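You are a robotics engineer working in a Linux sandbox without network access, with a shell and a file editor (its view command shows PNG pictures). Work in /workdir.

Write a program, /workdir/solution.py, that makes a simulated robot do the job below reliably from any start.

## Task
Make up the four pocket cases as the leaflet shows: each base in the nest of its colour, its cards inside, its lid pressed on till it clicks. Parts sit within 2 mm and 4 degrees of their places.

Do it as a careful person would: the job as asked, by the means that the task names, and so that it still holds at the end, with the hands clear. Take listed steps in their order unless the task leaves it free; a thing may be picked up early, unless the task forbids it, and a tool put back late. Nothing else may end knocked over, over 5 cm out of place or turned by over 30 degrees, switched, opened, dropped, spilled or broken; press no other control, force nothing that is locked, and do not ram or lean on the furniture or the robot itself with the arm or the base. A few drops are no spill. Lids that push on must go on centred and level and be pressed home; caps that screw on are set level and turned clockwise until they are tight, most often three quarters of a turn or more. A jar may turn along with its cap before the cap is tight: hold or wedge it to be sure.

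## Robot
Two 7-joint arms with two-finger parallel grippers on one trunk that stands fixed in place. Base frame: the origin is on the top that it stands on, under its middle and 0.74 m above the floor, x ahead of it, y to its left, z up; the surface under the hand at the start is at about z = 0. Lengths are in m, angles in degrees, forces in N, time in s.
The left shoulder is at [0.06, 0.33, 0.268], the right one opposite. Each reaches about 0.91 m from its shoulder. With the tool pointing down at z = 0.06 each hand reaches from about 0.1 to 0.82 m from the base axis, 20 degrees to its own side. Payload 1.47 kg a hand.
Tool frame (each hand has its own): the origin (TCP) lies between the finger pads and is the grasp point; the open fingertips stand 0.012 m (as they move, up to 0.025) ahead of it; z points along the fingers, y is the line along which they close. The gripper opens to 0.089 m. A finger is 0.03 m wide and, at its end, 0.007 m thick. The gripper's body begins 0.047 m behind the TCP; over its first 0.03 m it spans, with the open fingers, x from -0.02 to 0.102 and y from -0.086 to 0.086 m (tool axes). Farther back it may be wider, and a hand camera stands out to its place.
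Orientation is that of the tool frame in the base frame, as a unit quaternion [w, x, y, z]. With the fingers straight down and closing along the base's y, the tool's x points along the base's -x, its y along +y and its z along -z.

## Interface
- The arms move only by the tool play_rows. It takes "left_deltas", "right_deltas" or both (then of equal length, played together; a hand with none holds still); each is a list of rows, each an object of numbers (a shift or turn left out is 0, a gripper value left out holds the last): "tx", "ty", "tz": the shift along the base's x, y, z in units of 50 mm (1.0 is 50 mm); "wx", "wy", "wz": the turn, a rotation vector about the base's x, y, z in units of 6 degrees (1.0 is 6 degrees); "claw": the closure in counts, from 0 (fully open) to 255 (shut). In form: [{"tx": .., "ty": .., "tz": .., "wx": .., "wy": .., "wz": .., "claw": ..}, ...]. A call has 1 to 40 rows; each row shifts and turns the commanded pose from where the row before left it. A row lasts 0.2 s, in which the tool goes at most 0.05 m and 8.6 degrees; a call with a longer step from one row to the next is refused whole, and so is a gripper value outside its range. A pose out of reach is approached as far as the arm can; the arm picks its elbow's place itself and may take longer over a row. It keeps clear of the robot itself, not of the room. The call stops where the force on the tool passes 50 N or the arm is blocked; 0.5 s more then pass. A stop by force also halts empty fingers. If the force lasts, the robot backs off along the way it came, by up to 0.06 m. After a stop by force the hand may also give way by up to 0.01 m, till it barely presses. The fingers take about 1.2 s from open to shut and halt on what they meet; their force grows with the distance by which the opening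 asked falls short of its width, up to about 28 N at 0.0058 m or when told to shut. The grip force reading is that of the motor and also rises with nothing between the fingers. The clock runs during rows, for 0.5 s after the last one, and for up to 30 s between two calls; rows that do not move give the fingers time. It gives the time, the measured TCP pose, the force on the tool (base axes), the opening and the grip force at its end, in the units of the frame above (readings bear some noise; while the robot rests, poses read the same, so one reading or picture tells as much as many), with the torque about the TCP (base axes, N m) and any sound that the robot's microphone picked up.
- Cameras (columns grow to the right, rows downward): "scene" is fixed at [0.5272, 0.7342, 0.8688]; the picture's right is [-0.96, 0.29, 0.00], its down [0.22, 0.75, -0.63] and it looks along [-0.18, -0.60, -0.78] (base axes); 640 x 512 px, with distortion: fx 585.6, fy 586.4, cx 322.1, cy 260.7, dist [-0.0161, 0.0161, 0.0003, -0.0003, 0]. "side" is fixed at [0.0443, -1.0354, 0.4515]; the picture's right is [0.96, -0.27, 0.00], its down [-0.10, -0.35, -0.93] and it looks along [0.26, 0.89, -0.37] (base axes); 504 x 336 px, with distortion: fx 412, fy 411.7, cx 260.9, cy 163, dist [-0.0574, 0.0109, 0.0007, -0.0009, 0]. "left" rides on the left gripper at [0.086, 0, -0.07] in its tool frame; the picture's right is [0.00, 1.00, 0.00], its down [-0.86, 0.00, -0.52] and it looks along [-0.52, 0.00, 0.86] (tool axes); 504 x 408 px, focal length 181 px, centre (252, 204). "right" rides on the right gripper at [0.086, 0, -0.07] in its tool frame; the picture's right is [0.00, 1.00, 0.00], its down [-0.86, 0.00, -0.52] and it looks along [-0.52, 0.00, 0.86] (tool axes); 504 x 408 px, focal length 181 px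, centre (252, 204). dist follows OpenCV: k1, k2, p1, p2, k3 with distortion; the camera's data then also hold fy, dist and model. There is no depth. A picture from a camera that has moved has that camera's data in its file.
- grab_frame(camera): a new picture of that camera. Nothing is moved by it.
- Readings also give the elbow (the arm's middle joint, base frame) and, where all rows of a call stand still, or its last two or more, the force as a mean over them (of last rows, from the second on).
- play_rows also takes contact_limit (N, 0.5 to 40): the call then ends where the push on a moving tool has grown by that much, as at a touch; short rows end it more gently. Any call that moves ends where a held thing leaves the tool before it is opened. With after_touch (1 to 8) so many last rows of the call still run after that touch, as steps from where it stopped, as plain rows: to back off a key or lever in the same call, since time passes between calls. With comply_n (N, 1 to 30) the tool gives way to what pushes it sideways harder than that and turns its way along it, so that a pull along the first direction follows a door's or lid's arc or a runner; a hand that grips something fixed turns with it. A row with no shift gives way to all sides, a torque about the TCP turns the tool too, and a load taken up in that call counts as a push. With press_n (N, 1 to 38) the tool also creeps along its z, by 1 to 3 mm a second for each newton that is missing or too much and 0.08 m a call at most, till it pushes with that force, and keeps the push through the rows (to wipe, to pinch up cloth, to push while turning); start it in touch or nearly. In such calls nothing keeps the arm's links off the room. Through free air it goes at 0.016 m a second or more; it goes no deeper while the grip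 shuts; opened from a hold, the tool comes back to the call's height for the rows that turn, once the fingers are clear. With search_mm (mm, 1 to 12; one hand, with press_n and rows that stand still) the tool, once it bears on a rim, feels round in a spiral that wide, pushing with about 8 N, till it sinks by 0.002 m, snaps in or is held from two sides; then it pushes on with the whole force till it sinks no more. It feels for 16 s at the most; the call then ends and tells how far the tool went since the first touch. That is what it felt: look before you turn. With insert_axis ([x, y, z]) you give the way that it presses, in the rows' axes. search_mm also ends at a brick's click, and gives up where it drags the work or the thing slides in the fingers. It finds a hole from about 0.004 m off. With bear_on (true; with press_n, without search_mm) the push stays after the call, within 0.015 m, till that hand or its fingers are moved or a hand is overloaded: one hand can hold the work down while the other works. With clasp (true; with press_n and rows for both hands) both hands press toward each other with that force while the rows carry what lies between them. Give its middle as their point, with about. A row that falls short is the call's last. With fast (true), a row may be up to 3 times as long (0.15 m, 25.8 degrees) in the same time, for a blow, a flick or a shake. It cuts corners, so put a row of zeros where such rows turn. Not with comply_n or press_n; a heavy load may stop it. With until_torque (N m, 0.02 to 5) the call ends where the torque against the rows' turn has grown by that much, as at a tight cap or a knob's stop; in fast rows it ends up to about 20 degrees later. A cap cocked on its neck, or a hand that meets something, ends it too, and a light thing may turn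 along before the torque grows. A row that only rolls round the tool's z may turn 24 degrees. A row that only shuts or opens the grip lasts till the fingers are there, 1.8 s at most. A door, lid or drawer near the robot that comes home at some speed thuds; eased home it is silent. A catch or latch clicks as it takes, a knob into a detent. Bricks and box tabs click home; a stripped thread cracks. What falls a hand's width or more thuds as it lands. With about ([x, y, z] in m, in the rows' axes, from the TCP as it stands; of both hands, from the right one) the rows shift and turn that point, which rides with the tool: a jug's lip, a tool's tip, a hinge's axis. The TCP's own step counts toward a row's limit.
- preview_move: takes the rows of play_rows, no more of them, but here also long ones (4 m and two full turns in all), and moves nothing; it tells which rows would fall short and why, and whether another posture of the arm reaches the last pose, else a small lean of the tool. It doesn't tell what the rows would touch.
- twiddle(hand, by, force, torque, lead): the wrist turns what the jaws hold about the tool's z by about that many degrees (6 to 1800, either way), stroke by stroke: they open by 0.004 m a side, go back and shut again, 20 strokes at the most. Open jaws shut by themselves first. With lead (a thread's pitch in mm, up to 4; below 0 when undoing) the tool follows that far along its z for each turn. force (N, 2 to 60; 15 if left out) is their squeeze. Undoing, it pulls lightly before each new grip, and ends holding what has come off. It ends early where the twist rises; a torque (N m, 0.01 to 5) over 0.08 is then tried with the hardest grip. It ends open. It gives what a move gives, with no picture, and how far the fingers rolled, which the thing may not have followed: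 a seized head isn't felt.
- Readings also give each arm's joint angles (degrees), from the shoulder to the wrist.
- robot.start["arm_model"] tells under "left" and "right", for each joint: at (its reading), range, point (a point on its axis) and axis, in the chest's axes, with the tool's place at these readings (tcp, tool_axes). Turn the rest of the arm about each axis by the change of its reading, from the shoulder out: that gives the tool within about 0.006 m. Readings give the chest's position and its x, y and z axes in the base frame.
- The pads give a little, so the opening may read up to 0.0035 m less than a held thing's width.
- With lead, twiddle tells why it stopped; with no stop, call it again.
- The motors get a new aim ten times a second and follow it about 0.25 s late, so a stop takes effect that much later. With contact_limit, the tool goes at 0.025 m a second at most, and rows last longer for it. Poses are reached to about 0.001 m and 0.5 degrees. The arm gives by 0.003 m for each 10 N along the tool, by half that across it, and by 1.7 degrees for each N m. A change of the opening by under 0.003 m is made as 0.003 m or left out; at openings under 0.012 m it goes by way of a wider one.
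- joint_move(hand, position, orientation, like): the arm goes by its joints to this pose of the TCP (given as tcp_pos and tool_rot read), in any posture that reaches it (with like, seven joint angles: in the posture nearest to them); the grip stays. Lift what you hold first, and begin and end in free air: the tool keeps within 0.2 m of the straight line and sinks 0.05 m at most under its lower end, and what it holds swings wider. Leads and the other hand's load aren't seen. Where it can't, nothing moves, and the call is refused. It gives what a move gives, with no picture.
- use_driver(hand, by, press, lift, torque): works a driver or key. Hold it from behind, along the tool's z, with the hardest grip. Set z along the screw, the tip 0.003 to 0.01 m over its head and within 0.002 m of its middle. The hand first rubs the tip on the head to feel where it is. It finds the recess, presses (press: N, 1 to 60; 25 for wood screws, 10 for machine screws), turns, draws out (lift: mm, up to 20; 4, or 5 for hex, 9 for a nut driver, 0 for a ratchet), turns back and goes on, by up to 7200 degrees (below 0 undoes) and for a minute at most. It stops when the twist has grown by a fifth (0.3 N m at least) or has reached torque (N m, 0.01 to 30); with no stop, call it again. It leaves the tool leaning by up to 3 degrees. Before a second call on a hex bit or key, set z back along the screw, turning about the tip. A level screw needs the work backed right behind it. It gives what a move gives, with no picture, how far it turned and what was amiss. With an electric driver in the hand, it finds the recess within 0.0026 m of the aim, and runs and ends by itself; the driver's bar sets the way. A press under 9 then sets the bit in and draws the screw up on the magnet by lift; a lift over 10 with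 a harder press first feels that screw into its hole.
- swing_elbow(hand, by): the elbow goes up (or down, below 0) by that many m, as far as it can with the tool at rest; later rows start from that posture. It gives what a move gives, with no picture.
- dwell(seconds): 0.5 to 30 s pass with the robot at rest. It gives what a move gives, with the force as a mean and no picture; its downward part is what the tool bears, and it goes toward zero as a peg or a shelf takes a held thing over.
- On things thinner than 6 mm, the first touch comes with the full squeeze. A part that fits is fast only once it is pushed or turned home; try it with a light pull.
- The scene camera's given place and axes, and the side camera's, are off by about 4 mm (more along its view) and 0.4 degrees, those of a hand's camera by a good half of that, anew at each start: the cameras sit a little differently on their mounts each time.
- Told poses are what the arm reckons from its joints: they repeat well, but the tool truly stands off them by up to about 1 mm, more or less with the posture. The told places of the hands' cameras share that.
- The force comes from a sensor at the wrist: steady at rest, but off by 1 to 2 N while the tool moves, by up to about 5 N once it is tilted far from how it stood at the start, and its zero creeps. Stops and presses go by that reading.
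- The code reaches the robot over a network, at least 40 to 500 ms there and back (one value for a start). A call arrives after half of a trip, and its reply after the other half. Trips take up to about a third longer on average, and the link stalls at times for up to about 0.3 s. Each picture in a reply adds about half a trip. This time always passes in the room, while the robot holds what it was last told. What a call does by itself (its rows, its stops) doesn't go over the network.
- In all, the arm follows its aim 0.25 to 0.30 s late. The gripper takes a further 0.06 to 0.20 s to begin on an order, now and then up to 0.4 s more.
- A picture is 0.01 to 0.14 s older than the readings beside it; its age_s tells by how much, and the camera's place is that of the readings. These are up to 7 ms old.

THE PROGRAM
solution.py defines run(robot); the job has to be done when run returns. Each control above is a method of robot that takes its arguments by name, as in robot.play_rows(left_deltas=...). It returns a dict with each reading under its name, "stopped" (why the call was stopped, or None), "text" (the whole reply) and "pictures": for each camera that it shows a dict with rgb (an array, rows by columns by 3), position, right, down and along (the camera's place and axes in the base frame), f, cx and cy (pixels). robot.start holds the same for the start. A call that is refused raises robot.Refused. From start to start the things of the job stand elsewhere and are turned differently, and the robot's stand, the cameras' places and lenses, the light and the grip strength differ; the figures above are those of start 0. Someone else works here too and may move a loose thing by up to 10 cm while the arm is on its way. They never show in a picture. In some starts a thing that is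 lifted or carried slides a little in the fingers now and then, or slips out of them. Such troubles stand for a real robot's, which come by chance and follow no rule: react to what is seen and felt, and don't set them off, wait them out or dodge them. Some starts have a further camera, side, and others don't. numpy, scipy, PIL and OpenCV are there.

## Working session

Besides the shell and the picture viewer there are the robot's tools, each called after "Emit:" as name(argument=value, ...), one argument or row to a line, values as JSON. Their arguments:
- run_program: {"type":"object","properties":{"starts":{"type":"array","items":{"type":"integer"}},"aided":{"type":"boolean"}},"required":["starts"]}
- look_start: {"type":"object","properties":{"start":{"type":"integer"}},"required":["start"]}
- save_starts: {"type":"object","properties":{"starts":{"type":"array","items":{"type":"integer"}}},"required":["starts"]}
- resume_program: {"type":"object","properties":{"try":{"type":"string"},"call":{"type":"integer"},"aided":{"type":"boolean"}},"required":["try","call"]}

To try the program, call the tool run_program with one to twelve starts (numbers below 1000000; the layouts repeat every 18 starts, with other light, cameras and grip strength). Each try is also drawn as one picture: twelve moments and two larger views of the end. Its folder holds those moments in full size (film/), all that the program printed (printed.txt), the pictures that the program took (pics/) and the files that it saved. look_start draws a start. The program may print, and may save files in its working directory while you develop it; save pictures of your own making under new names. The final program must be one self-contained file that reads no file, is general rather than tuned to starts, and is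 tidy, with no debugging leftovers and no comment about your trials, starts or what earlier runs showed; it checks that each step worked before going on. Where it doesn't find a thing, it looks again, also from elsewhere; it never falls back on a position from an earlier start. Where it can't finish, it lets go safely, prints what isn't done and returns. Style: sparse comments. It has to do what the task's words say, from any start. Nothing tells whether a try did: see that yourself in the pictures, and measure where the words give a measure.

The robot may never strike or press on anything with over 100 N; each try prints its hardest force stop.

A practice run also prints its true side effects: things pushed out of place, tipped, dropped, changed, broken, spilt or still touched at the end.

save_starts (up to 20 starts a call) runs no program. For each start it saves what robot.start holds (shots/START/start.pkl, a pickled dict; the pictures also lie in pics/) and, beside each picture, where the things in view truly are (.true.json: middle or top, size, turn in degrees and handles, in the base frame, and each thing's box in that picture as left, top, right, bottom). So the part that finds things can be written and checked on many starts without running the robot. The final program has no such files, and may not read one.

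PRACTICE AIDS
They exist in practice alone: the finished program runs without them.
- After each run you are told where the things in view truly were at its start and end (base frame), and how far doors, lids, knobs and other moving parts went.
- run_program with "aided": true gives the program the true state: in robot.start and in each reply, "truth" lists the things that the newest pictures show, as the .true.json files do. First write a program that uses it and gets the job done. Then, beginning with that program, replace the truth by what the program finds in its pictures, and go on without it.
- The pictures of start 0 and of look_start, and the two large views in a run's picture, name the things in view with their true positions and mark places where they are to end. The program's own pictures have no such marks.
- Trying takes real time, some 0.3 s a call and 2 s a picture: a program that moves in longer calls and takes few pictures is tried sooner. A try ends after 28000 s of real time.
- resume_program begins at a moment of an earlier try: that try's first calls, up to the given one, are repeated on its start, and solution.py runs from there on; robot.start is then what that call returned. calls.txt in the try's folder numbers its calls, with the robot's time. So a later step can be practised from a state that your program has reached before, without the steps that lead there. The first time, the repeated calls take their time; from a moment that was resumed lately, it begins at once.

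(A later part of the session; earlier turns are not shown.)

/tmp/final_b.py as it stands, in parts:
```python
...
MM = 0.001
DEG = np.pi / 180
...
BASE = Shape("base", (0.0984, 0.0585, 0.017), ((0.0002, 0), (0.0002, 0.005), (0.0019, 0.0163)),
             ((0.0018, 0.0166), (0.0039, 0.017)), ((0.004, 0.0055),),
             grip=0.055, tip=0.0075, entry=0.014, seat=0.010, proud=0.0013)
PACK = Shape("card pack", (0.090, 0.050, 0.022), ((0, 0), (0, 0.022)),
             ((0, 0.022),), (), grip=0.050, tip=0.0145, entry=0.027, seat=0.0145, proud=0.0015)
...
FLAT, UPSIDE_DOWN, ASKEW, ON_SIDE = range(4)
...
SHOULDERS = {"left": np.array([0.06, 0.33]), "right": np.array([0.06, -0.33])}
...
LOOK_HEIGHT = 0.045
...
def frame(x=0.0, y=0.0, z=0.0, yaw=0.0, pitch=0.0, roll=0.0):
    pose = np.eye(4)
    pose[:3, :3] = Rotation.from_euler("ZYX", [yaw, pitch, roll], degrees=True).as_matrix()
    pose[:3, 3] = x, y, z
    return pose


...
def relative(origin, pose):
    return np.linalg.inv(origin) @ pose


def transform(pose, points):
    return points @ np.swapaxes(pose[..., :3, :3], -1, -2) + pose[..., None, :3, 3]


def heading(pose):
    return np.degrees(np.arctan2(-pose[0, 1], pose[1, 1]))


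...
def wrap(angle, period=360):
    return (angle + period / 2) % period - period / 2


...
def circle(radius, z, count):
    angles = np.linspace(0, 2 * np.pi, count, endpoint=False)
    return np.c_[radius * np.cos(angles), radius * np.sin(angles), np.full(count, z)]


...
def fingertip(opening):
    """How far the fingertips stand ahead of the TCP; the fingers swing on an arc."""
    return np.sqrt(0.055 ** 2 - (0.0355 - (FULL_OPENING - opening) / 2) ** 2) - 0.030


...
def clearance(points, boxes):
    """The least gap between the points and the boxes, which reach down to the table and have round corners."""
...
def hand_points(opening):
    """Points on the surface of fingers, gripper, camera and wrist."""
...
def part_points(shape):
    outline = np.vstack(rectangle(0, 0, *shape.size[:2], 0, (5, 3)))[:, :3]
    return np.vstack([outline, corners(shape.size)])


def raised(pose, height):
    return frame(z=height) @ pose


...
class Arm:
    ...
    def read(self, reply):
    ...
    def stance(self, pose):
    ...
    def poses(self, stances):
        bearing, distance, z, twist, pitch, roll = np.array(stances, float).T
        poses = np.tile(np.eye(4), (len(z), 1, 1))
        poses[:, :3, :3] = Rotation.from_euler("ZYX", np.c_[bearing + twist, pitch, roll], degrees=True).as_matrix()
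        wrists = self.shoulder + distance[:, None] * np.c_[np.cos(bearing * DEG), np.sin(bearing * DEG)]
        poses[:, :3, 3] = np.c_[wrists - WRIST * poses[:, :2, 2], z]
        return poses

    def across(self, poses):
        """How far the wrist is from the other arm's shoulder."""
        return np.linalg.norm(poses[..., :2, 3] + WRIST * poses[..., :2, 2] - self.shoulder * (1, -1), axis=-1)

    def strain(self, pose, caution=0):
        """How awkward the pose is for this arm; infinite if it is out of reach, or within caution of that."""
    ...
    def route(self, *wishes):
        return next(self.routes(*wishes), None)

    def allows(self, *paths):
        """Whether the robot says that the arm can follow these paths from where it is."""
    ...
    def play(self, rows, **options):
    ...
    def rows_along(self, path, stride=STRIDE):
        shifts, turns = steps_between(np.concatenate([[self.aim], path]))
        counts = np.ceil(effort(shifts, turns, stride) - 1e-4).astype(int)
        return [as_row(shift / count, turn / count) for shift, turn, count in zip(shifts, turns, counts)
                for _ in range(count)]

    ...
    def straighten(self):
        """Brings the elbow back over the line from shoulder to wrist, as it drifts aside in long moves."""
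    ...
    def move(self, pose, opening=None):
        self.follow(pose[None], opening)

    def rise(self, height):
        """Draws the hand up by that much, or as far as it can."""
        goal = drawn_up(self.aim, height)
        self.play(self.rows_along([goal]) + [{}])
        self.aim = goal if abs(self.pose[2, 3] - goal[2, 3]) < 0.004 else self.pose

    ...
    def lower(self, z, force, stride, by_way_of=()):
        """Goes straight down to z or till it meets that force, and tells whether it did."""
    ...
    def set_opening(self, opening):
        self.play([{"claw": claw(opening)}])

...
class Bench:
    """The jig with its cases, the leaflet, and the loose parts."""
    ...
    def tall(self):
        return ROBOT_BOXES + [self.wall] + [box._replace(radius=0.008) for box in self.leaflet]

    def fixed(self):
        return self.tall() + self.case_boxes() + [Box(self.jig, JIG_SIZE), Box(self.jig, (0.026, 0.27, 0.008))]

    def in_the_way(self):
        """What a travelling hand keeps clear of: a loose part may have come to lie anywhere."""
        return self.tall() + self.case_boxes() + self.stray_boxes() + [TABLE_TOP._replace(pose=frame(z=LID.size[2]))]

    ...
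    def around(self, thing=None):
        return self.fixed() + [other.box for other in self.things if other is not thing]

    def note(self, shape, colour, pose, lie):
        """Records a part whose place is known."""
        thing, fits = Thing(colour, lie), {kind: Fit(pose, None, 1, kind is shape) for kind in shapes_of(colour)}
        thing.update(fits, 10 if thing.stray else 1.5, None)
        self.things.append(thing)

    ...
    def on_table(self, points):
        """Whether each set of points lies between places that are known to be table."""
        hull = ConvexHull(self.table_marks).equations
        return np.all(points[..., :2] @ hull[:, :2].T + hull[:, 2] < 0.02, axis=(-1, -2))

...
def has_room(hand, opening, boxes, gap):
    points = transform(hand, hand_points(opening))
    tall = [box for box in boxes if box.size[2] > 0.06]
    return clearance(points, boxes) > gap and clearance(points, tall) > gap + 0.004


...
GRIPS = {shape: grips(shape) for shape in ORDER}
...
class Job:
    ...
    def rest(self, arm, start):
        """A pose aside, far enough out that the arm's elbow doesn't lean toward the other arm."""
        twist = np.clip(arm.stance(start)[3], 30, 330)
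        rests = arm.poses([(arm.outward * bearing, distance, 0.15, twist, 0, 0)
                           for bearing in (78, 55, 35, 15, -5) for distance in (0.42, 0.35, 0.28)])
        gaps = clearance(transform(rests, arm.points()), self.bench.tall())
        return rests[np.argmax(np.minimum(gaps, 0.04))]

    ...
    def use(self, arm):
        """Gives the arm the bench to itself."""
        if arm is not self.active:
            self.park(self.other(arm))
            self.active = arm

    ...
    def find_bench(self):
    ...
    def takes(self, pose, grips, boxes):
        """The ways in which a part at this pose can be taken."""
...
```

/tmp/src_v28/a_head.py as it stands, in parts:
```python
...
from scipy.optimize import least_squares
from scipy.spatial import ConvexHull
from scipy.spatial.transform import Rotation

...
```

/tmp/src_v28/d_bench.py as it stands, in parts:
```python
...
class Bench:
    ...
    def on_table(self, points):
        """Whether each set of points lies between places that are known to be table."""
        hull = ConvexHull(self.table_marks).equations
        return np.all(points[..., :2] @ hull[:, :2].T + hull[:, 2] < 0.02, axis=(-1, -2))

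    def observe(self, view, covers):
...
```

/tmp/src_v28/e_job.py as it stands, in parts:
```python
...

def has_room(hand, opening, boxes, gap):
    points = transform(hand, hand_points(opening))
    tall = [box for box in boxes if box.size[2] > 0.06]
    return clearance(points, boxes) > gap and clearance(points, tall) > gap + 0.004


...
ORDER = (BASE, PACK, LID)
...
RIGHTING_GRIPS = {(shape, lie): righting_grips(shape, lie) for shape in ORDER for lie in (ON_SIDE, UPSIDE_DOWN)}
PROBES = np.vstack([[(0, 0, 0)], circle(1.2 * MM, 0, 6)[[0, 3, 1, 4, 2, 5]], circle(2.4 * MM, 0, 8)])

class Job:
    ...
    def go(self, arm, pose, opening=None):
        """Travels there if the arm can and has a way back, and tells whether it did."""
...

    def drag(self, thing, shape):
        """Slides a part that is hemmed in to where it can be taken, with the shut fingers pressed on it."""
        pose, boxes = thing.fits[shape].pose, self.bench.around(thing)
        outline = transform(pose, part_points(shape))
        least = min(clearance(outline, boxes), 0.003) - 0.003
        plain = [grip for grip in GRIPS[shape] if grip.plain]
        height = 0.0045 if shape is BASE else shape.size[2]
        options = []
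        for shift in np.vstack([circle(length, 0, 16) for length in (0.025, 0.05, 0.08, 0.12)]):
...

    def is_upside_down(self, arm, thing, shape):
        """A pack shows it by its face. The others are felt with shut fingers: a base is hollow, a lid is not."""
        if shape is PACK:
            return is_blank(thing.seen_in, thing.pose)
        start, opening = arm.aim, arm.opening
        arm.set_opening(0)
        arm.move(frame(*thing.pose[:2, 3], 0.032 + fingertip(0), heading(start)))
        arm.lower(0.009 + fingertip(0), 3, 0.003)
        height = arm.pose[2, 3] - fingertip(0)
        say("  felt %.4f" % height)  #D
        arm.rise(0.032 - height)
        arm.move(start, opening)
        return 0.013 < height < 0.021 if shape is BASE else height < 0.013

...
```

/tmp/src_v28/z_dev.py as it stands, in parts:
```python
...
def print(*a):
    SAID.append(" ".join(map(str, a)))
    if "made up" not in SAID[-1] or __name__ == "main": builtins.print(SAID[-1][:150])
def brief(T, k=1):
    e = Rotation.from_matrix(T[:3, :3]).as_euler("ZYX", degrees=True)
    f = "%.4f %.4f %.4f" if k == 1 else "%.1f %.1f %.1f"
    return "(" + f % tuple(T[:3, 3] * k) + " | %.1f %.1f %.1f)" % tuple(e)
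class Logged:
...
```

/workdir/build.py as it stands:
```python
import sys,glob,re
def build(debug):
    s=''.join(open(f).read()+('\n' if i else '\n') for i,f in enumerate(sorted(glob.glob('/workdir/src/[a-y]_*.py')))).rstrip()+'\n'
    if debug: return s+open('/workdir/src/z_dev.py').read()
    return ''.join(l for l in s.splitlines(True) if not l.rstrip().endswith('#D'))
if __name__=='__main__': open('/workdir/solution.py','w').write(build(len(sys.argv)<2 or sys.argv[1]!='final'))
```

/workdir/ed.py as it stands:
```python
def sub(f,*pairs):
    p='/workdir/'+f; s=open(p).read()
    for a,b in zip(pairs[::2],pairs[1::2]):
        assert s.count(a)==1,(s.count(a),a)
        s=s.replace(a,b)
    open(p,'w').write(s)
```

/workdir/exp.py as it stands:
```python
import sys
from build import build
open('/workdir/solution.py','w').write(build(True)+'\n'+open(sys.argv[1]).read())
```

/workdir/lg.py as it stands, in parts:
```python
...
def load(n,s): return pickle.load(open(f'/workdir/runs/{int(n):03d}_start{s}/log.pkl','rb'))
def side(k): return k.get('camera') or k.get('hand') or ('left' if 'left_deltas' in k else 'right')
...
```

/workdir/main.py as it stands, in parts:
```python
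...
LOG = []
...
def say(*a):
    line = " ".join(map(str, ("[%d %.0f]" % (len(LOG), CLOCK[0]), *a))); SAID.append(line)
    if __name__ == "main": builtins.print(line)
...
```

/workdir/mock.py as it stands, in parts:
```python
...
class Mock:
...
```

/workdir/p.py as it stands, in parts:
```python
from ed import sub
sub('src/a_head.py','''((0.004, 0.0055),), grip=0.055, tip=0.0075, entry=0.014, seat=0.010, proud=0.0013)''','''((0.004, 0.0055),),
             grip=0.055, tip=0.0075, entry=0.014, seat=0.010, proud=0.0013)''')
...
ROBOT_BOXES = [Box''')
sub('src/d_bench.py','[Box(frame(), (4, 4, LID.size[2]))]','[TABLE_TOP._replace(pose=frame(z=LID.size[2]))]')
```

```bash
cd /workdir && cat > dg.py <<'E'
from mock import *
m=Mock(3); job=Job(m); job.bench=Bench(m.w['jig'],m.w['leaf'])
for a in job.arms: a.jig=m.w['jig']
b=job.bench
b.table_marks+= [p['T'][:2,3] for p in m.parts]
pose=frame(0.173,0.343,0,102); b.note(PACK,TEAL,pose,FLAT); th=b.things[-1]; boxes=b.around(th)
for w in sorted(job.takes(pose,GRIPS[PACK],boxes),key=lambda w:w.cost)[:12]: print('take',w.arm.side,round(w.cost,1),brief(w.grip.pose,1000),w.arm.stance(pose@w.grip.pose).round(2))
for lean in (0,25,-25,-35):
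  for roll in (0,25,-25):
    for along in (0,):
      for yaw in (0,180,90,270):
        h=frame(*transform(pose,np.array([(along,0,.022)]))[0],heading(pose)+yaw,lean,roll)@frame(z=fingertip(0)+.015*abs(np.tan(lean*DEG)))
        for a in job.arms:
            if a.strain(h)<np.inf and has_room(h,0,boxes,.002): print('drag',a.side,lean,roll,yaw,round(a.strain(h),1),a.stance(h).round(2),round(a.across(h),3))
E
python3 dg.py
```

```text
take right 9.6 (-16.0 0.0 30.6 | 180.0 45.0 0.0) [ 72.58   0.51   0.03 209.42  45.     0.  ]
take right 10.3 (-27.0 0.0 30.6 | 180.0 45.0 0.0) [ 71.96   0.5    0.03 210.04  45.     0.  ]
take left 10.6 (-16.0 0.0 30.6 | 180.0 45.0 0.0) [-48.65   0.23   0.03 330.65  45.     0.  ]
take left 11.3 (-27.0 0.0 30.6 | 180.0 45.0 0.0) [-49.94   0.24   0.03 331.94  45.     0.  ]
take right 12.6 (-33.3 0.0 31.1 | 180.0 30.0 0.0) [ 74.35   0.54   0.03 207.65  30.     0.  ]
take right 13.1 (-38.0 0.0 30.6 | 180.0 45.0 0.0) [ 71.32   0.49   0.03 210.68  45.     0.  ]
take left 13.8 (-33.3 0.0 31.1 | 180.0 30.0 0.0) [-43.95   0.2    0.03 325.95  30.     0.  ]
take left 14.1 (-38.0 0.0 30.6 | 180.0 45.0 0.0) [-51.12   0.25   0.03 333.12  45.     0.  ]
take right 14.1 (-15.7 -2.8 30.6 | -170.0 45.0 0.0) [ 69.61   0.53   0.03 222.39  45.     0.  ]
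take right 14.3 (-11.1 -2.0 31.1 | -170.0 30.0 0.0) [ 73.39   0.57   0.03 218.61  30.    -0.  ]
take right 14.3 (-22.1 -2.0 31.1 | -170.0 30.0 0.0) [ 72.85   0.56   0.03 219.15  30.    -0.  ]
take left 14.6 (38.0 0.0 30.6 | 0.0 45.0 0.0) [72.71  0.23  0.03 29.29 45.    0.  ]
drag left 0 25 0 1.1 [ 9.29  0.23  0.04 92.71  0.   25.  ] 0.732
drag left 0 -25 180 1.1 [  9.29   0.23   0.04 272.71   0.   -25.  ] 0.732
drag right 0 -25 90 6.8 [ 76.29   0.58   0.04 115.71   0.   -25.  ] 0.169
drag left 25 25 0 0.1 [34.54  0.25  0.05 67.46 25.   25.  ] 0.828
drag left 25 25 270 0.6 [-18.29   0.25   0.05  30.29  25.    25.  ] 0.628
drag right 25 25 270 1.7 [ 67.38   0.63   0.05 304.62  25.    25.  ] 0.255
drag left 25 -25 180 0.0 [-14.95   0.26   0.05 296.95  25.   -25.  ] 0.644
drag right 25 -25 180 2.1 [ 67.13   0.64   0.05 214.87  25.   -25.  ] 0.259
drag left 25 -25 270 1.4 [ 37.92   0.24   0.05 334.08  25.   -25.  ] 0.833
drag left -25 0 90 0.9 [  9.33   0.23   0.05 182.67 -25.     0.  ] 0.734
drag left -25 25 0 0.0 [-14.95   0.26   0.05 116.95 -25.    25.  ] 0.644
drag right -25 25 0 2.1 [ 67.13   0.64   0.05  34.87 -25.    25.  ] 0.259
drag left -25 25 90 0.3 [ 37.92   0.24   0.05 154.08 -25.    25.  ] 0.833
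drag left -25 -25 180 0.1 [ 34.54   0.25   0.05 247.46 -25.   -25.  ] 0.828
drag left -25 -25 90 0.0 [-18.29   0.25   0.05 210.29 -25.   -25.  ] 0.628
drag right -25 -25 90 1.7 [ 67.38   0.63   0.05 124.62 -25.   -25.  ] 0.255
drag left -35 0 90 0.0 [  9.75   0.28   0.05 182.25 -35.     0.  ] 0.757
drag left -35 25 0 0.0 [-22.09   0.28   0.05 124.09 -35.    25.  ] 0.612
drag right -35 25 0 1.3 [ 64.88   0.61   0.05  37.12 -35.    25.  ] 0.281
drag left -35 25 90 0.0 [ 34.64   0.28   0.05 157.36 -35.    25.  ] 0.852
drag left -35 -25 180 0.0 [ 42.29   0.27   0.05 239.71 -35.   -25.  ] 0.864
drag left -35 -25 90 0.0 [-14.57   0.29   0.05 206.57 -35.   -25.  ] 0.651
drag right -35 -25 90 2.3 [ 64.42   0.65   0.05 127.58 -35.   -25.  ] 0.29
```

```bash
cd /workdir && grep -l dragged runs/*/say.txt | head; grep -h dragged runs/*/say.txt | head -5; python3 - <<'E'
s=open('/workdir/src/e_job.py').read()
a=s.index('    def drag(self, thing, shape):'); b=s.index('    def is_upside_down')
new='''    def drags(self, thing, shape):
        """Ways to slide a part to where it can be taken, the easiest first: an arm, and its hand's first and last pose."""
        pose, boxes = thing.fits[shape].pose, self.bench.around(thing)
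        outline = transform(pose, part_points(shape))
        least = min(clearance(outline, boxes), 0.003) - 0.003
        plain = [grip for grip in GRIPS[shape] if grip.plain]
        shifts = []
        for shift in np.vstack([circle(length, 0, 16) for length in (0.025, 0.05, 0.08, 0.12)]):
            swept = outline + np.linspace(0, shift, 9)[:, None]
            gaps = clearance(swept, boxes)
            if gaps.min() > least and self.bench.on_table(swept[-1]):
                ease = min((way.cost for way in self.takes(frame(*shift) @ pose, plain, boxes)), default=30)
                shifts.append((ease + 30 * np.linalg.norm(shift) - 200 * min(gaps[-1], 0.03), frame(*shift)))
        top = frame(*(pose @ frame(z=0.0045 if shape is BASE else shape.size[2]))[:3, 3], heading(pose))
        starts = [(cost + arm.strain(top @ touch), arm, top @ touch) for cost, touch in TOUCHES for arm in self.arms]
        starts = [(cost, arm, start) for cost, arm, start in starts if cost < 12 and has_room(start, 0, boxes, 0.002)]
        ways = [(cost + ease + arm.strain(shift @ start), arm, start, shift @ start) for cost, arm, start in starts
                for ease, shift in sorted(shifts, key=lambda entry: entry[0])[:5]]
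        for cost, arm, start, end in sorted(ways, key=lambda way: way[0]):
            if cost < np.inf and all(has_room(hand, 0, boxes, 0.002) for hand in np.linspace(start, end, 4)):
                yield arm, start, end

    def drag(self, thing, shape):
        """Slides a part that is hemmed in to an easier place, with the shut fingers pressed on it."""
        caution = dict(self.caution)
        ways = (way for way in self.drags(thing, shape) if way[0].strain(way[1], caution[way[0]]) < np.inf)
        for arm, start, end in itertools.islice(ways, 12):
            if self.go(arm, raised(start, LOOK_HEIGHT), 0) and arm.allows(np.array([start, end])):
                say("  drag", arm.side, arm.stance(start).round(2), arm.stance(end).round(2))  #D
                arm.set_opening(0)
                arm.move(raised(start, 0.018))
                arm.lower(start[2, 3] - 0.01, 3, 0.003)
                rows = arm.rows_along([end @ relative(start, arm.aim)], 0.008)
                arm.play(rows + [{}], press_n=6, insert_axis=[0, 0, -1])
                say("  dragged", brief(start), brief(end), brief(arm.pose))  #D
                arm.aim = arm.pose
                self.bench.things.remove(thing)
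                self.doubt = shape, thing.colour, (thing.pose + end - start)[:2, 3]
                arm.rise(LOOK_HEIGHT)
                return
            caution[arm] += 0.008

'''
s=s[:a]+new+s[b:]
s=s.replace('''def has_room(hand, opening''','''def touches():
    """Poses of the shut hand, upright or leaning, that put its lowest edge on a part's top, and their costs."""
    leans = [(0, 0)] + [pair for angle in (25, -25, 35, -35) for pair in ((angle, 0), (0, angle))]
    return [(abs(lean + roll) / 12 + abs(shift) / 11,
             frame(shift * MM, 0, 0, yaw, lean, roll) @ frame(-0.015 * np.sign(lean), 0.007 * np.sign(roll), fingertip(0)))
            for shift, yaw, (lean, roll) in itertools.product((0, -22, 22), range(0, 360, 45), leans)]


def has_room(hand, opening''',1)
s=s.replace('''PROBES = np''','''TOUCHES = touches()
PROBES = np''',1)
open('/workdir/src/e_job.py','w').write(s)
E
cat > dg2.py <<'E'
from mock import *
m=Mock(3); job=Job(m); job.bench=Bench(m.w['jig'],m.w['leaf'])
for a in job.arms: a.jig=m.w['jig']
b=job.bench
b.table_marks+= [p['T'][:2,3] for p in m.parts]
import collections
C=collections.Counter()
rng=np.random.default_rng(0)
t=time.time()
for i in range(150):
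    c=[SHOULDERS['left'],SHOULDERS['right'],np.zeros(2)][i%3]; r=rng.uniform(.085,.17); a=rng.uniform(-130,130)*DEG
    shape=ORDER[(i//3)%3]; pose=frame(*(c+r*np.array([np.cos(a),np.sin(a)])),0,rng.uniform(0,360))
    b.things=[]
    if clearance(transform(pose,part_points(shape)),b.fixed())<0.002 or pose[0,3]<-.03: continue
    b.note(shape,TEAL if shape is PACK else RED,pose,FLAT); th=b.things[-1]
    tk=min((w.cost for w in job.takes(pose,GRIPS[shape],b.around(th))),default=99)
    d=next(job.drags(th,shape),None)
    C[(i%3,tk<99,d is not None)]+=1
    if d is None: print(shape.name,brief(pose),'r %.3f'%r,'take',round(tk,1),'drag',None)
print(C,time.time()-t)
E
OMP_NUM_THREADS=1 python3 dg2.py
```

```text
runs/018_start0/say.txt
runs/018_start12/say.txt
runs/018_start14/say.txt
runs/018_start15/say.txt
runs/018_start26/say.txt
runs/018_start4/say.txt
runs/018_start5/say.txt
runs/018_start9/say.txt
runs/023_start101/say.txt
runs/026_start293959/say.txt
[48 86]   dragged (0.0907 0.1786 0.0329 | -78.5 25.0 0.0) (0.2107 0.1786 0.0329 | -78.5 25.0 0.0) (0.2090 0.1833 0.0323 | -78.4 25.4 0.0)
[72 123]   dragged (0.5122 -0.4667 0.0492 | 102.3 0.0 0.0) (0.4930 -0.4205 0.0492 | 102.3 0.0 0.0) (0.4956 -0.4218 0.0487 | 102.3 0.1 -0.4)
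[251 452]   dragged (0.4819 -0.3072 0.0288 | -171.8 0.0 0.0) (0.3711 -0.3532 0.0288 | -171.8 0.0 0.0) (0.3706 -0.3533 0.0346 | -171.9 0.1 0.2)
[55 111]   dragged (0.1634 0.1645 0.0286 | -130.7 0.0 0.0) (0.1403 0.1549 0.0286 | -130.7 0.0 0.0) (0.1410 0.1567 0.0288 | -130.8 0.1 0.0)
[80 152]   dragged (0.4285 0.3649 0.0464 | -95.6 0.0 0.0) (0.4381 0.3880 0.0464 | -95.6 0.0 0.0) (0.4392 0.3873 0.0467 | -95.7 0.0 0.2)
card pack (-0.0219 -0.4649 0.0000 | -97.3 0.0 0.0) r 0.158 take 4.5 drag None
base (0.1857 -0.3993 0.0000 | 48.6 0.0 0.0) r 0.144 take 8.1 drag None
base (0.1121 -0.4735 0.0000 | 18.7 0.0 0.0) r 0.153 take 9.2 drag None
lid (0.0022 0.4379 0.0000 | 180.0 0.0 0.0) r 0.122 take 28.4 drag None
card pack (-0.0260 0.4694 0.0000 | 5.3 0.0 0.0) r 0.164 take 12.3 drag None
base (0.1981 -0.4230 0.0000 | -161.1 0.0 0.0) r 0.167 take 5.2 drag None
lid (0.0398 -0.4940 0.0000 | -48.7 0.0 0.0) r 0.165 take 5.0 drag None
base (-0.0105 0.4351 0.0000 | -80.8 0.0 0.0) r 0.127 take 7.7 drag None
base (0.0224 -0.4539 0.0000 | -6.5 0.0 0.0) r 0.129 take 14.3 drag None
card pack (0.1565 -0.4346 0.0000 | -104.1 0.0 0.0) r 0.142 take 7.0 drag None
card pack (0.0689 -0.4444 0.0000 | 141.0 0.0 0.0) r 0.115 take 8.8 drag None
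lid (-0.0299 0.1226 0.0000 | 31.0 0.0 0.0) r 0.126 take 0.9 drag None
base (0.1757 -0.4130 0.0000 | 118.8 0.0 0.0) r 0.142 take 6.0 drag None
card pack (0.0215 -0.4296 0.0000 | 6.4 0.0 0.0) r 0.107 take 19.4 drag None
lid (0.0858 -0.4459 0.0000 | -22.4 0.0 0.0) r 0.119 take 8.6 drag None
Counter({(0, True, True): 33, (2, True, True): 32, (1, True, True): 21, (1, True, False): 11, (0, True, False): 3, (2, True, False): 1}) 76.48972415924072
```

```bash
cd /workdir && python3 - <<'E'
from ed import sub
sub('src/d_bench.py','''        """Whether each set of points lies between places that are known to be table."""
        hull = ConvexHull(self.table_marks).equations
        return np.all(points[..., :2] @ hull[:, :2].T + hull[:, 2] < 0.02, axis=(-1, -2))
''','''        """Whether the points lie between places that are known to be table. The jig stands square on it."""
        marks, points = (np.array(rows)[:, :2] @ self.jig[:2, :2] for rows in (self.table_marks, points))
        return np.all((points > marks.min(axis=0) - 0.02) & (points < marks.max(axis=0) + 0.02))
''')
sub('src/a_head.py','from scipy.spatial import ConvexHull\n','')
sub('src/e_job.py','self.bench.on_table(swept[-1])','self.bench.on_table([pose[:3, 3] + shift])')
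E
grep -n "ConvexHull\|on_table" src/*.py | cut -c1-150
sed -i 's/b.things=\[\]$/b.things=[]; b.table_marks=b.table_marks[:15]+[pose[:2,3]]/' dg2.py; OMP_NUM_THREADS=1 python3 dg2.py
python3 - <<'E'
import pickle,numpy as np
from dev import *
W=pickle.load(open('worlds.pkl','rb'))
print([round(heading(w['jig'])) for w in W[:18]])
E
```

```text
src/d_bench.py:115:    def on_table(self, points):
src/e_job.py:307:            if (self.bench.on_table(points[:len(outline)]) and clearance(points, boxes) > 0.015
src/e_job.py:393:            if gaps.min() > least and self.bench.on_table([pose[:3, 3] + shift]):
Counter({(0, True, True): 36, (2, True, True): 33, (1, True, True): 32}) 94.10347414016724Traceback (most recent call last):
  File "<stdin>", line 4, in <module>
KeyError: slice(None, 18, None)
```

Emit:
look_start(
  start=13,
)

```text
time_s: 0.0
left_tcp_pos: [0.4626, 0.0013, 0.3011]
left_tool_rot: [0.0, 0.0, 1.0, 0.0]
left_ft_force: [0.0, 0.0, 0.0]
left_moment: [0.0, 0.0, 0.0]
left_opening: 0.0888
left_grasp_force: 0.1
left_joint angles: [25.5, 8.2, 14.9, 95.3, -2.2, 76.7, -139.2]
left_elbow: [0.1369, 0.2781, 0.5509]
right_tcp_pos: [0.4418, -0.3649, 0.2933]
right_tool_rot: [0.001, 0.0, 1.0, -0.001]
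right_ft_force: [0.0, 0.0, 0.0]
right_moment: [0.0, 0.0, 0.0]
right_opening: 0.0888
right_grasp_force: 0.0
right_joint angles: [77.2, -49.5, -57.7, 121.8, -40.1, 90.1, -148.7]
right_elbow: [0.0579, -0.5391, 0.4799]
chest position: [0.0, -0.0, 0.2681]
chest axes: [[1.0, 0.0, 0.0], [0.0, 1.0, 0.0], [0.0, 0.0, 1.0]]
pictures: runs/038_start13/pics/000_scene.png, runs/038_start13/pics/000_right.png, runs/038_start13/pics/000_left.png, runs/038_start13/pics/000_side.png
```

View /workdir/runs/038_start13/pics/000_scene.png

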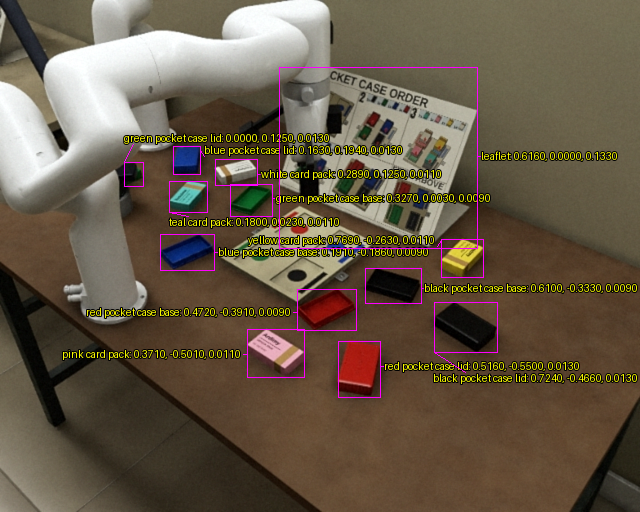

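```bash
cd /workdir && cat > xd.py <<'E'
def run(robot):
    robot = Logged(robot); job = Job(robot); job.find_bench(); b = job.bench
    for a in job.arms: a.straighten()
    rng = np.random.default_rng(int(robot.start['left_tcp_pos'][2]*1e4)); marks = list(b.table_marks)+[t.pose[:2,3] for t in b.things]
    out = []
    for c, arm0 in ((SHOULDERS['left'], job.arms[0]), (np.zeros(2), job.arms[0]), (SHOULDERS['right'], job.arms[1])):
        job.go(arm0, arm0.poses([(0, .33, .15, 180, 0, 0)])[0]); n = 0
        while n < 22:
            r = rng.uniform(.085, .15); an = rng.uniform(-120, 120)*DEG; shape = ORDER[n % 3]
            pose = frame(*(c+r*np.array([np.cos(an), np.sin(an)])), 0, rng.uniform(0, 360))
            b.things = []; b.table_marks = marks+[pose[:2, 3]]
            if clearance(transform(pose, part_points(shape)), b.fixed()) < .002 or pose[0, 3] < -.03: continue
            n += 1; b.note(shape, TEAL if shape is PACK else RED, pose, FLAT); th = b.things[-1]
            caution = dict(job.caution); res = ''
            ways = (w for w in job.drags(th, shape) if w[0].strain(w[1], caution[w[0]]) < np.inf)
            for arm, s, e in itertools.islice(ways, 12):
                job.use(arm); boxes = b.in_the_way(); up = raised(s, LOOK_HEIGHT)
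                path, back = (arm.route(*ends, arm.points(), boxes) for ends in ((arm.aim, up), (up, job.rest(arm, up))))
                if path is None or back is None: res += arm.side[0]+('P' if path is None else 'B')+' '
                elif arm.allows(path, np.array([s, e])): res += arm.side[0]+'OK '+str(arm.stance(s).round(2)); break
                else:
                    t = LOG[-1][2]['text']; res += arm.side[0]+('b' if "robot's body" in t else 'o' if 'other arm' in t else '?')+' '
                caution[arm] += .008
            out.append('%s r%.3f a%.0f h%.0f: %s' % (shape.name[:4], r, an/DEG, wrap(heading(pose)-an/DEG, 180), res))
        out.append('--')
    open('res.txt', 'w').write('\n'.join(out))
    builtins.print('ok', sum('OK' in l for l in out), 'of', len(out)-3)
E
python3 exp.py xd.py && python3 -c "import solution"
```

```text
(no output)
```

Emit:
run_program(
  starts=[3,0],
  aided=true,
)

```text
start 3: the program ran to its end; ended at 127 s after 164 calls; force stops 0; side effects: none; picture: runs/039_start3/film.png
truly, at the start (base frame, m): red pocket case base middle [0.326, -0.177, 0.009], turned -88.0 degrees; white card pack middle [0.334, 0.583, 0.011], turned 10.0 degrees; blue pocket case base middle [0.274, 0.344, 0.009], turned 23.0 degrees; yellow card pack middle [0.067, -0.204, 0.011], turned 97.0 degrees; green pocket case base middle [0.429, 0.343, 0.009], turned -108.0 degrees; pink card pack middle [0.277, -0.282, 0.011], turned 165.0 degrees; black pocket case base middle [0.432, -0.055, 0.009], turned -80.0 degrees; teal card pack middle [0.176, 0.412, 0.011], turned 10.0 degrees; red pocket case lid middle [0.148, 0.058, 0.013], turned 22.0 degrees; blue pocket case lid middle [0.461, 0.637,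 0.013], turned -107.0 degrees; green pocket case lid middle [0.194, 0.656, 0.013], turned 15.0 degrees; black pocket case lid middle [0.458, -0.196, 0.013], turned 118.0 degrees; leaflet middle [0.64, 0.071, 0.133], turned -92.0 degrees
truly, at the end (base frame, m): red pocket case base middle [0.326, -0.177, 0.009], turned -88.0 degrees; white card pack middle [0.334, 0.583, 0.011], turned 10.0 degrees; blue pocket case base middle [0.274, 0.344, 0.009], turned 23.0 degrees; yellow card pack middle [0.067, -0.204, 0.011], turned 97.0 degrees; green pocket case base middle [0.429, 0.343, 0.009], turned -108.0 degrees; pink card pack middle [0.277, -0.282, 0.011], turned 165.0 degrees; black pocket case base middle [0.432, -0.055, 0.009], turned -80.0 degrees; teal card pack middle [0.176, 0.412, 0.011], turned 10.0 degrees; red pocket case lid middle [0.148, 0.058, 0.013], turned 22.0 degrees; blue pocket case lid middle [0.461, 0.637, 0.013], turned -107.0 degrees; green pocket case lid middle [0.194, 0.656, 0.013], turned 15.0 degrees; black pocket case lid middle [0.458, -0.196, 0.013], turned 118.0 degrees
ok 66 of 66

start 0: the program ran to its end; ended at 246 s after 230 calls; force stops 0; side effects: none; picture: runs/039_start0/film.png
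truly, at the start (base frame, m): red pocket case base middle [0.146, -0.161, 0.009], turned -124.0 degrees; white card pack middle [0.271, 0.457, 0.011], turned 65.0 degrees; blue pocket case base middle [0.086, 0.192, 0.009], turned 13.0 degrees; yellow card pack middle [0.464, -0.26, 0.011], turned -66.0 degrees; green pocket case base middle [0.159, 0.057, 0.009], turned 57.0 degrees; pink card pack middle [0.231, -0.361, 0.011], turned 118.0 degrees; black pocket case base middle [0.318, -0.255, 0.009], turned -104.0 degrees; teal card pack middle [0.346, 0.183, 0.011], turned -12.0 degrees; red pocket case lid middle [0.282, -0.489, 0.013], turned -172.0 degrees; blue pocket case lid middle [0.487, 0.178, 0.013], turned -105.0 degrees; green pocket case lid middle [0.347, 0.341, 0.013], turned -69.0 degrees; black pocket case lid middle [0.513, -0.466, 0.013], turned 13.0 degrees; leaflet middle [0.658, -0.081, 0.133], turned -90.0 degrees
truly, at the end (base frame, m): red pocket case base middle [0.146, -0.161, 0.009], turned -124.0 degrees; white card pack middle [0.271, 0.457, 0.011], turned 65.0 degrees; blue pocket case base middle [0.086, 0.192, 0.009], turned 13.0 degrees; yellow card pack middle [0.464, -0.26, 0.011], turned -66.0 degrees; green pocket case base middle [0.159, 0.057, 0.009], turned 57.0 degrees; pink card pack middle [0.231, -0.361, 0.011], turned 118.0 degrees; black pocket case base middle [0.318, -0.255, 0.009], turned -104.0 degrees; teal card pack middle [0.346, 0.183, 0.011], turned -12.0 degrees; red pocket case lid middle [0.282, -0.489, 0.013], turned -172.0 degrees; blue pocket case lid middle [0.487, 0.178, 0.013], turned -105.0 degrees; green pocket case lid middle [0.347, 0.341, 0.013], turned -69.0 degrees; black pocket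 case lid middle [0.513, -0.466, 0.013], turned 13.0 degrees
ok 63 of 66
```

```bash
cd /workdir && for s in 3 0; do echo "== $s"; grep -vE ': [lr]OK' runs/039_start$s/res.txt | cut -c1-130; done
```

```text
== 3
base r0.122 a-111 h-84: rP rOK [ 86.03   0.42   0.03 123.28   0.   -35.  ]
lid r0.123 a5 h63: lb lb lOK [ 14.43   0.26   0.05 188.39 -35.     0.  ]
base r0.130 a21 h50: lb lb lb lb lb lb lOK [-0.97  0.26  0.03 71.32  0.   35.  ]
lid r0.108 a-112 h80: rP rb rb lb lb rP ro rP rP lOK [-92.15   0.24   0.05 195.06 -35.     0.  ]
base r0.126 a1 h-11: lb lb lOK [-5.47  0.27  0.03 84.87  0.   35.  ]
card r0.131 a33 h8: lb lb lb lb lb lb lb lb lOK [ 37.32   0.27   0.05 183.85 -35.     0.  ]
base r0.121 a-55 h52: rb lOK [-51.13   0.26   0.03 183.   -35.    -0.  ]
--
card r0.142 a90 h44: rP lOK [-132.06    0.25    0.05   41.83    0.     25.  ]
card r0.146 a-97 h69: lP lP lP lP lP lP lOK [-81.32   0.44   0.05 187.96   0.    35.  ]
base r0.144 a-98 h44: lP rOK [132.41   0.28   0.03 308.28   0.   -25.  ]
--
base r0.105 a-115 h-70: rb rb rb rb rOK [-103.33    0.24    0.03  188.46  -35.      0.  ]
lid r0.125 a4 h-56: rb rb rb rOK [ -2.28   0.27   0.05 174.74 -35.     0.  ]
base r0.115 a5 h-73: rb rb rb rb rOK [ 14.22   0.26   0.03 187.66 -35.     0.  ]
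card r0.108 a72 h-72: lb rb lb rb rb rOK [ 82.18   0.25   0.05 187.85 -35.     0.  ]
card r0.128 a-37 h60: rb rb rOK [-53.01   0.27   0.05 256.42   0.   -35.  ]
card r0.115 a8 h-76: rb rb rOK [ 15.16   0.26   0.05 186.11 -35.     0.  ]
lid r0.133 a-13 h-31: rb rb rb rb rOK [-26.95   0.23   0.05  72.73   0.    25.  ]
--
== 0
base r0.099 a-52 h88: rb lb lb rb rOK [ 72.62   0.49   0.03  53.77 -35.     0.  ]
lid r0.123 a-28 h61: lb lb lOK [-19.83   0.26   0.05 187.39 -35.     0.  ]
card r0.125 a-49 h8: rb rb rb rOK [ 68.09   0.51   0.05 251.09  35.    -0.  ]
lid r0.106 a-55 h-79: rb lb lb rb lb lb rOK [ 71.03   0.5    0.05  64.59 -35.     0.  ]
base r0.097 a-81 h89: rb lb rb rb rb rb lb lb lb lb lb rb 
card r0.111 a-56 h-88: lb rb lb lb rb lb rOK [ 72.23   0.47   0.05 233.34  35.     0.  ]
card r0.107 a110 h67: lb lb lb lb lb lb lb lb lb lb lb 
card r0.115 a29 h-64: lb lb lb lb lOK [ 18.6    0.26   0.05 171.67 -35.     0.  ]
lid r0.106 a-107 h86: rb rP lb ro rP rP rP lb rP rP rb ro 
--
card r0.145 a94 h35: rP rP rP lOK [-134.37    0.24    0.05  308.02   25.      0.  ]
lid r0.129 a-97 h-21: lP lP lP lOK [-99.43   0.46   0.05 161.52   0.     0.  ]
base r0.100 a95 h80: rb rP rb rb rb rP rP lOK [-128.62    0.28    0.03   33.73    0.     25.  ]
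base r0.121 a-95 h-6: lb rOK [127.57   0.29   0.03 311.13   0.   -25.  ]
card r0.138 a-98 h46: lP rOK [131.95   0.28   0.05 310.88   0.   -25.  ]
base r0.140 a88 h-43: rP lOK [-130.84    0.25    0.03   40.9     0.     25.  ]
--
base r0.133 a-11 h-71: rb rb rb rb rb rOK [-22.76   0.23   0.03 255.48   0.   -25.  ]
card r0.107 a-69 h-61: rb rb rb rb rOK [-78.53   0.25   0.05 173.2  -35.     0.  ]
lid r0.128 a117 h-31: lP lP lP lP lOK [-83.     0.45   0.05 213.73   0.    35.  ]
lid r0.118 a56 h87: lb rOK [55.02  0.27  0.05 88.88  0.   35.  ]
base r0.134 a4 h8: rb rb rb rb rb rb rOK [  7.39   0.23   0.03 184.62 -25.     0.  ]
card r0.111 a101 h67: lb rb lo lOK [-77.6    0.48   0.05 201.21  -0.    35.  ]
base r0.107 a-40 h-64: rb rb rb rb rOK [-50.63   0.25   0.03 171.77 -35.     0.  ]
base r0.111 a51 h-87: rb lb rb lOK [-71.34   0.48   0.03 125.13  35.     0.  ]
base r0.113 a-31 h59: rb rb rOK [-22.98   0.25   0.03 186.13 -35.     0.  ]
--
```

```bash
cd /workdir && python3 - <<'E'
s=open('/workdir/src/e_job.py').read()
a=s.index('        top = frame(*(pose @ frame(z=0.0045'); b=s.index('    def drag(self')
new='''        top = frame(*(pose @ frame(z=0.0045 if shape is BASE else shape.size[2]))[:3, 3], heading(pose))
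        ways = []
        for cost, touch in TOUCHES:
            start = top @ touch
            cost += 200 * max(0.07 - clearance(transform(start, hand_points(0)), self.bench.tall()), 0)
            if has_room(start, 0, boxes, 0.002):
                ways += [(cost + ease + arm.strain(start) + arm.strain(shift @ start), arm, start, shift @ start)
                         for arm in self.arms if arm.strain(start) < 8 for ease, shift in shifts]
        for cost, arm, start, end in sorted(ways, key=lambda way: way[0]):
            if cost < np.inf and all(has_room(hand, 0, boxes, 0.002) for hand in np.linspace(start, end, 4)):
                yield arm, start, end

'''
s=s[:a]+new+s[b:]
s=s.replace('''        top = frame(*(pose @ frame(z=0.0045''','''        shifts = sorted(shifts, key=lambda entry: entry[0])[:3]
        top = frame(*(pose @ frame(z=0.0045''',1)
s=s.replace('for angle in (25, -25, 35, -35)','for angle in (25, -25, 35, -35, 45, -45)')
open('/workdir/src/e_job.py','w').write(s)
E
sed -i "s/res += arm.side\[0\]+'OK '/res += arm.side[0]+'OK g%.3f '%clearance(transform(s,hand_points(0)),ROBOT_BOXES[::2][:2])/; s/'o' if 'other arm' in t else '?')+' '/'o' if 'other arm' in t else '?')+'(%s g%.3f d%.2f) '%(t.split('(row ')[-1].split(':')[0]+'\/%d'%len(list(LOG[-1][1].values())[0]),clearance(transform(s,hand_points(0)),ROBOT_BOXES[::2][:2]),arm.stance(s)[1])/" xd.py; python3 exp.py xd.py && python3 -c "import solution"
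```

```text
(no output)
```

Emit:
run_program(
  starts=[3,0],
  aided=true,
)

```text
start 3: the program ran to its end; ended at 167 s after 132 calls; force stops 0; side effects: none; picture: runs/040_start3/film.png
truly, at the start (base frame, m): red pocket case base middle [0.326, -0.177, 0.009], turned -88.0 degrees; white card pack middle [0.334, 0.583, 0.011], turned 10.0 degrees; blue pocket case base middle [0.274, 0.344, 0.009], turned 23.0 degrees; yellow card pack middle [0.067, -0.204, 0.011], turned 97.0 degrees; green pocket case base middle [0.429, 0.343, 0.009], turned -108.0 degrees; pink card pack middle [0.277, -0.282, 0.011], turned 165.0 degrees; black pocket case base middle [0.432, -0.055, 0.009], turned -80.0 degrees; teal card pack middle [0.176, 0.412, 0.011], turned 10.0 degrees; red pocket case lid middle [0.148, 0.058, 0.013], turned 22.0 degrees; blue pocket case lid middle [0.461, 0.637, 0.013], turned -107.0 degrees; green pocket case lid middle [0.194, 0.656, 0.013], turned 15.0 degrees; black pocket case lid middle [0.458, -0.196, 0.013], turned 118.0 degrees; leaflet middle [0.64, 0.071, 0.133], turned -92.0 degrees
truly, at the end (base frame, m): red pocket case base middle [0.326, -0.177, 0.009], turned -88.0 degrees; white card pack middle [0.334, 0.583, 0.011], turned 10.0 degrees; blue pocket case base middle [0.274, 0.344, 0.009], turned 23.0 degrees; yellow card pack middle [0.067, -0.204, 0.011], turned 97.0 degrees; green pocket case base middle [0.429, 0.343, 0.009], turned -108.0 degrees; pink card pack middle [0.277, -0.282, 0.011], turned 165.0 degrees; black pocket case base middle [0.432, -0.055, 0.009], turned -80.0 degrees; teal card pack middle [0.176, 0.412, 0.011], turned 10.0 degrees; red pocket case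 lid middle [0.148, 0.058, 0.013], turned 22.0 degrees; blue pocket case lid middle [0.461, 0.637, 0.013], turned -107.0 degrees; green pocket case lid middle [0.194, 0.656, 0.013], turned 15.0 degrees; black pocket case lid middle [0.458, -0.196, 0.013], turned 118.0 degrees
ok 64 of 66

start 0: the program ran to its end; ended at 265 s after 165 calls; force stops 0; side effects: none; picture: runs/040_start0/film.png
truly, at the start (base frame, m): red pocket case base middle [0.146, -0.161, 0.009], turned -124.0 degrees; white card pack middle [0.271, 0.457, 0.011], turned 65.0 degrees; blue pocket case base middle [0.086, 0.192, 0.009], turned 13.0 degrees; yellow card pack middle [0.464, -0.26, 0.011], turned -66.0 degrees; green pocket case base middle [0.159, 0.057, 0.009], turned 57.0 degrees; pink card pack middle [0.231, -0.361, 0.011], turned 118.0 degrees; black pocket case base middle [0.318, -0.255, 0.009], turned -104.0 degrees; teal card pack middle [0.346, 0.183, 0.011], turned -12.0 degrees; red pocket case lid middle [0.282, -0.489, 0.013], turned -172.0 degrees; blue pocket case lid middle [0.487, 0.178, 0.013], turned -105.0 degrees; green pocket case lid middle [0.347, 0.341, 0.013], turned -69.0 degrees; black pocket case lid middle [0.513, -0.466, 0.013], turned 13.0 degrees; leaflet middle [0.658, -0.081, 0.133], turned -90.0 degrees
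truly, at the end (base frame, m): red pocket case base middle [0.146, -0.161, 0.009], turned -124.0 degrees; white card pack middle [0.271, 0.457, 0.011], turned 65.0 degrees; blue pocket case base middle [0.086, 0.192, 0.009], turned 13.0 degrees; yellow card pack middle [0.464, -0.26, 0.011], turned -66.0 degrees; green pocket case base middle [0.159, 0.057, 0.009], turned 57.0 degrees; pink card pack middle [0.231, -0.361, 0.011], turned 118.0 degrees; black pocket case base middle [0.318, -0.255, 0.009], turned -104.0 degrees; teal card pack middle [0.346, 0.183, 0.011], turned -12.0 degrees; red pocket case lid middle [0.282, -0.489, 0.013], turned -172.0 degrees; blue pocket case lid middle [0.487, 0.178, 0.013], turned -105.0 degrees; green pocket case lid middle [0.347, 0.341, 0.013], turned -69.0 degrees; black pocket case lid middle [0.513, -0.466, 0.013], turned 13.0 degrees
ok 60 of 66
```

```bash
cd /workdir && for s in 3 0; do echo "== $s"; grep -vE ': [lr]OK' runs/040_start$s/res.txt | cut -c1-250; done
```

```text
== 3
lid r0.108 a-112 h80: rP rP rP lOK g0.036 [-92.15   0.24   0.05 195.06 -35.     0.  ]
base r0.147 a-98 h-7: ro(14/20 g0.052 d0.47) lOK g0.052 [-119.8     0.23    0.03   59.75    0.     25.  ]
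--
card r0.142 a90 h44: rP rP rP rP rP rP lOK g0.060 [-132.06    0.25    0.05   41.83    0.     25.  ]
base r0.134 a-77 h-52: lP lP lP rOK g0.054 [134.29   0.26   0.03 321.29   0.   -35.  ]
card r0.146 a-97 h69: lP lP lP lP lP lP lP lP lP lP lP lP 
base r0.149 a-83 h46: lP lP lP lP lP lP lP lP rOK g0.058 [132.84   0.25   0.03 325.07   0.   -25.  ]
lid r0.117 a-74 h8: lP lOK g0.042 [-73.72   0.53   0.05 143.31   0.    45.  ]
base r0.144 a-98 h44: lP rOK g0.067 [132.99   0.26   0.03 307.7    0.   -25.  ]
lid r0.133 a79 h-44: rP rP rP rP rP rP rOK g0.044 [ 73.5    0.46   0.05 185.8    0.   -35.  ]
--
base r0.115 a5 h-73: rb(19/20 g0.048 d0.30) rb(15/16 g0.048 d0.30) rb(19/20 g0.048 d0.30) rb(15/16 g0.048 d0.30) rOK g0.057 [-15.99   0.31   0.03  82.87   0.    45.  ]
card r0.115 a8 h-76: rb(14/15 g0.049 d0.30) rb(19/20 g0.049 d0.30) rb(14/15 g0.049 d0.30) rb(19/20 g0.049 d0.30) rb(17/20 g0.035 d0.26) rb(19/20 g0.046 d0.29) rb(15/16 g0.046 d0.29) lb(18/20 g0.035 d0.51) rb(17/20 g0.035 d0.26) lo(17/20 g0.035 d0.51)
--
== 0
base r0.099 a-52 h88: lb(13/14 g0.036 d0.29) rb(19/20 g0.036 d0.47) lb(19/20 g0.036 d0.29) lb(19/20 g0.036 d0.29) rb(19/20 g0.036 d0.47) lb(19/20 g0.036 d0.29) lb(19/20 g0.036 d0.29) rb(19/20 g0.036 d0.47) lb(19/20 g0.036 d0.29) rb(17/20 g0.016 d0.49
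lid r0.106 a-55 h-79: lb(19/20 g0.040 d0.29) lb(19/20 g0.040 d0.29) rb(19/20 g0.040 d0.48) lb(19/20 g0.040 d0.29) lb(19/20 g0.040 d0.29) rb(19/20 g0.040 d0.48) rOK g0.032 [ 71.03   0.5    0.05  64.59 -35.     0.  ]
base r0.097 a-81 h89: lb(19/20 g0.034 d0.28) rb(19/20 g0.034 d0.38) lb(19/20 g0.034 d0.28) rb(19/20 g0.034 d0.38) lb(19/20 g0.034 d0.28) rb(19/20 g0.034 d0.38) rb(17/20 g0.015 d0.42) lb(17/20 g0.015 d0.25) lb(16/20 g0.027 d0.26) ro(16/20 g0.027 d0.48
--
card r0.145 a94 h35: rP rP rP rP rP rP rP rP rP rP rP rP 
lid r0.129 a-97 h-21: lP lP lP lP lP lP lP lP lP lP lP lP 
base r0.100 a95 h80: rb(18/20 g0.094 d0.47) rP rb(18/20 g0.094 d0.47) rP rP rb(18/20 g0.094 d0.47) rP rP rP rP rP lOK g0.094 [-128.62    0.28    0.03   33.73    0.     25.  ]
lid r0.142 a98 h-50: rP lOK g0.057 [-134.21    0.25    0.05   47.04    0.     25.  ]
base r0.121 a-95 h-6: lP lP lP lP lP lP lP lP lP rOK g0.088 [131.01   0.28   0.03 307.7    0.   -25.  ]
card r0.138 a-98 h46: lP rOK g0.066 [132.3    0.26   0.05 310.53   0.   -25.  ]
lid r0.133 a96 h-48: rP lOK g0.060 [-131.85    0.25    0.05   45.21    0.     25.  ]
base r0.140 a88 h-43: rP lOK g0.059 [-130.84    0.25    0.03   40.9     0.     25.  ]
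lid r0.106 a96 h-22: rP rP rP rP rP rP rP rP rP rP rP rP 
--
lid r0.128 a117 h-31: lP lP lP lP lP lP lP lP lP lP lP lP 
lid r0.148 a104 h11: lP rP lP rP lOK g0.048 [-90.02   0.41   0.05 250.56   0.    25.  ]
--
```

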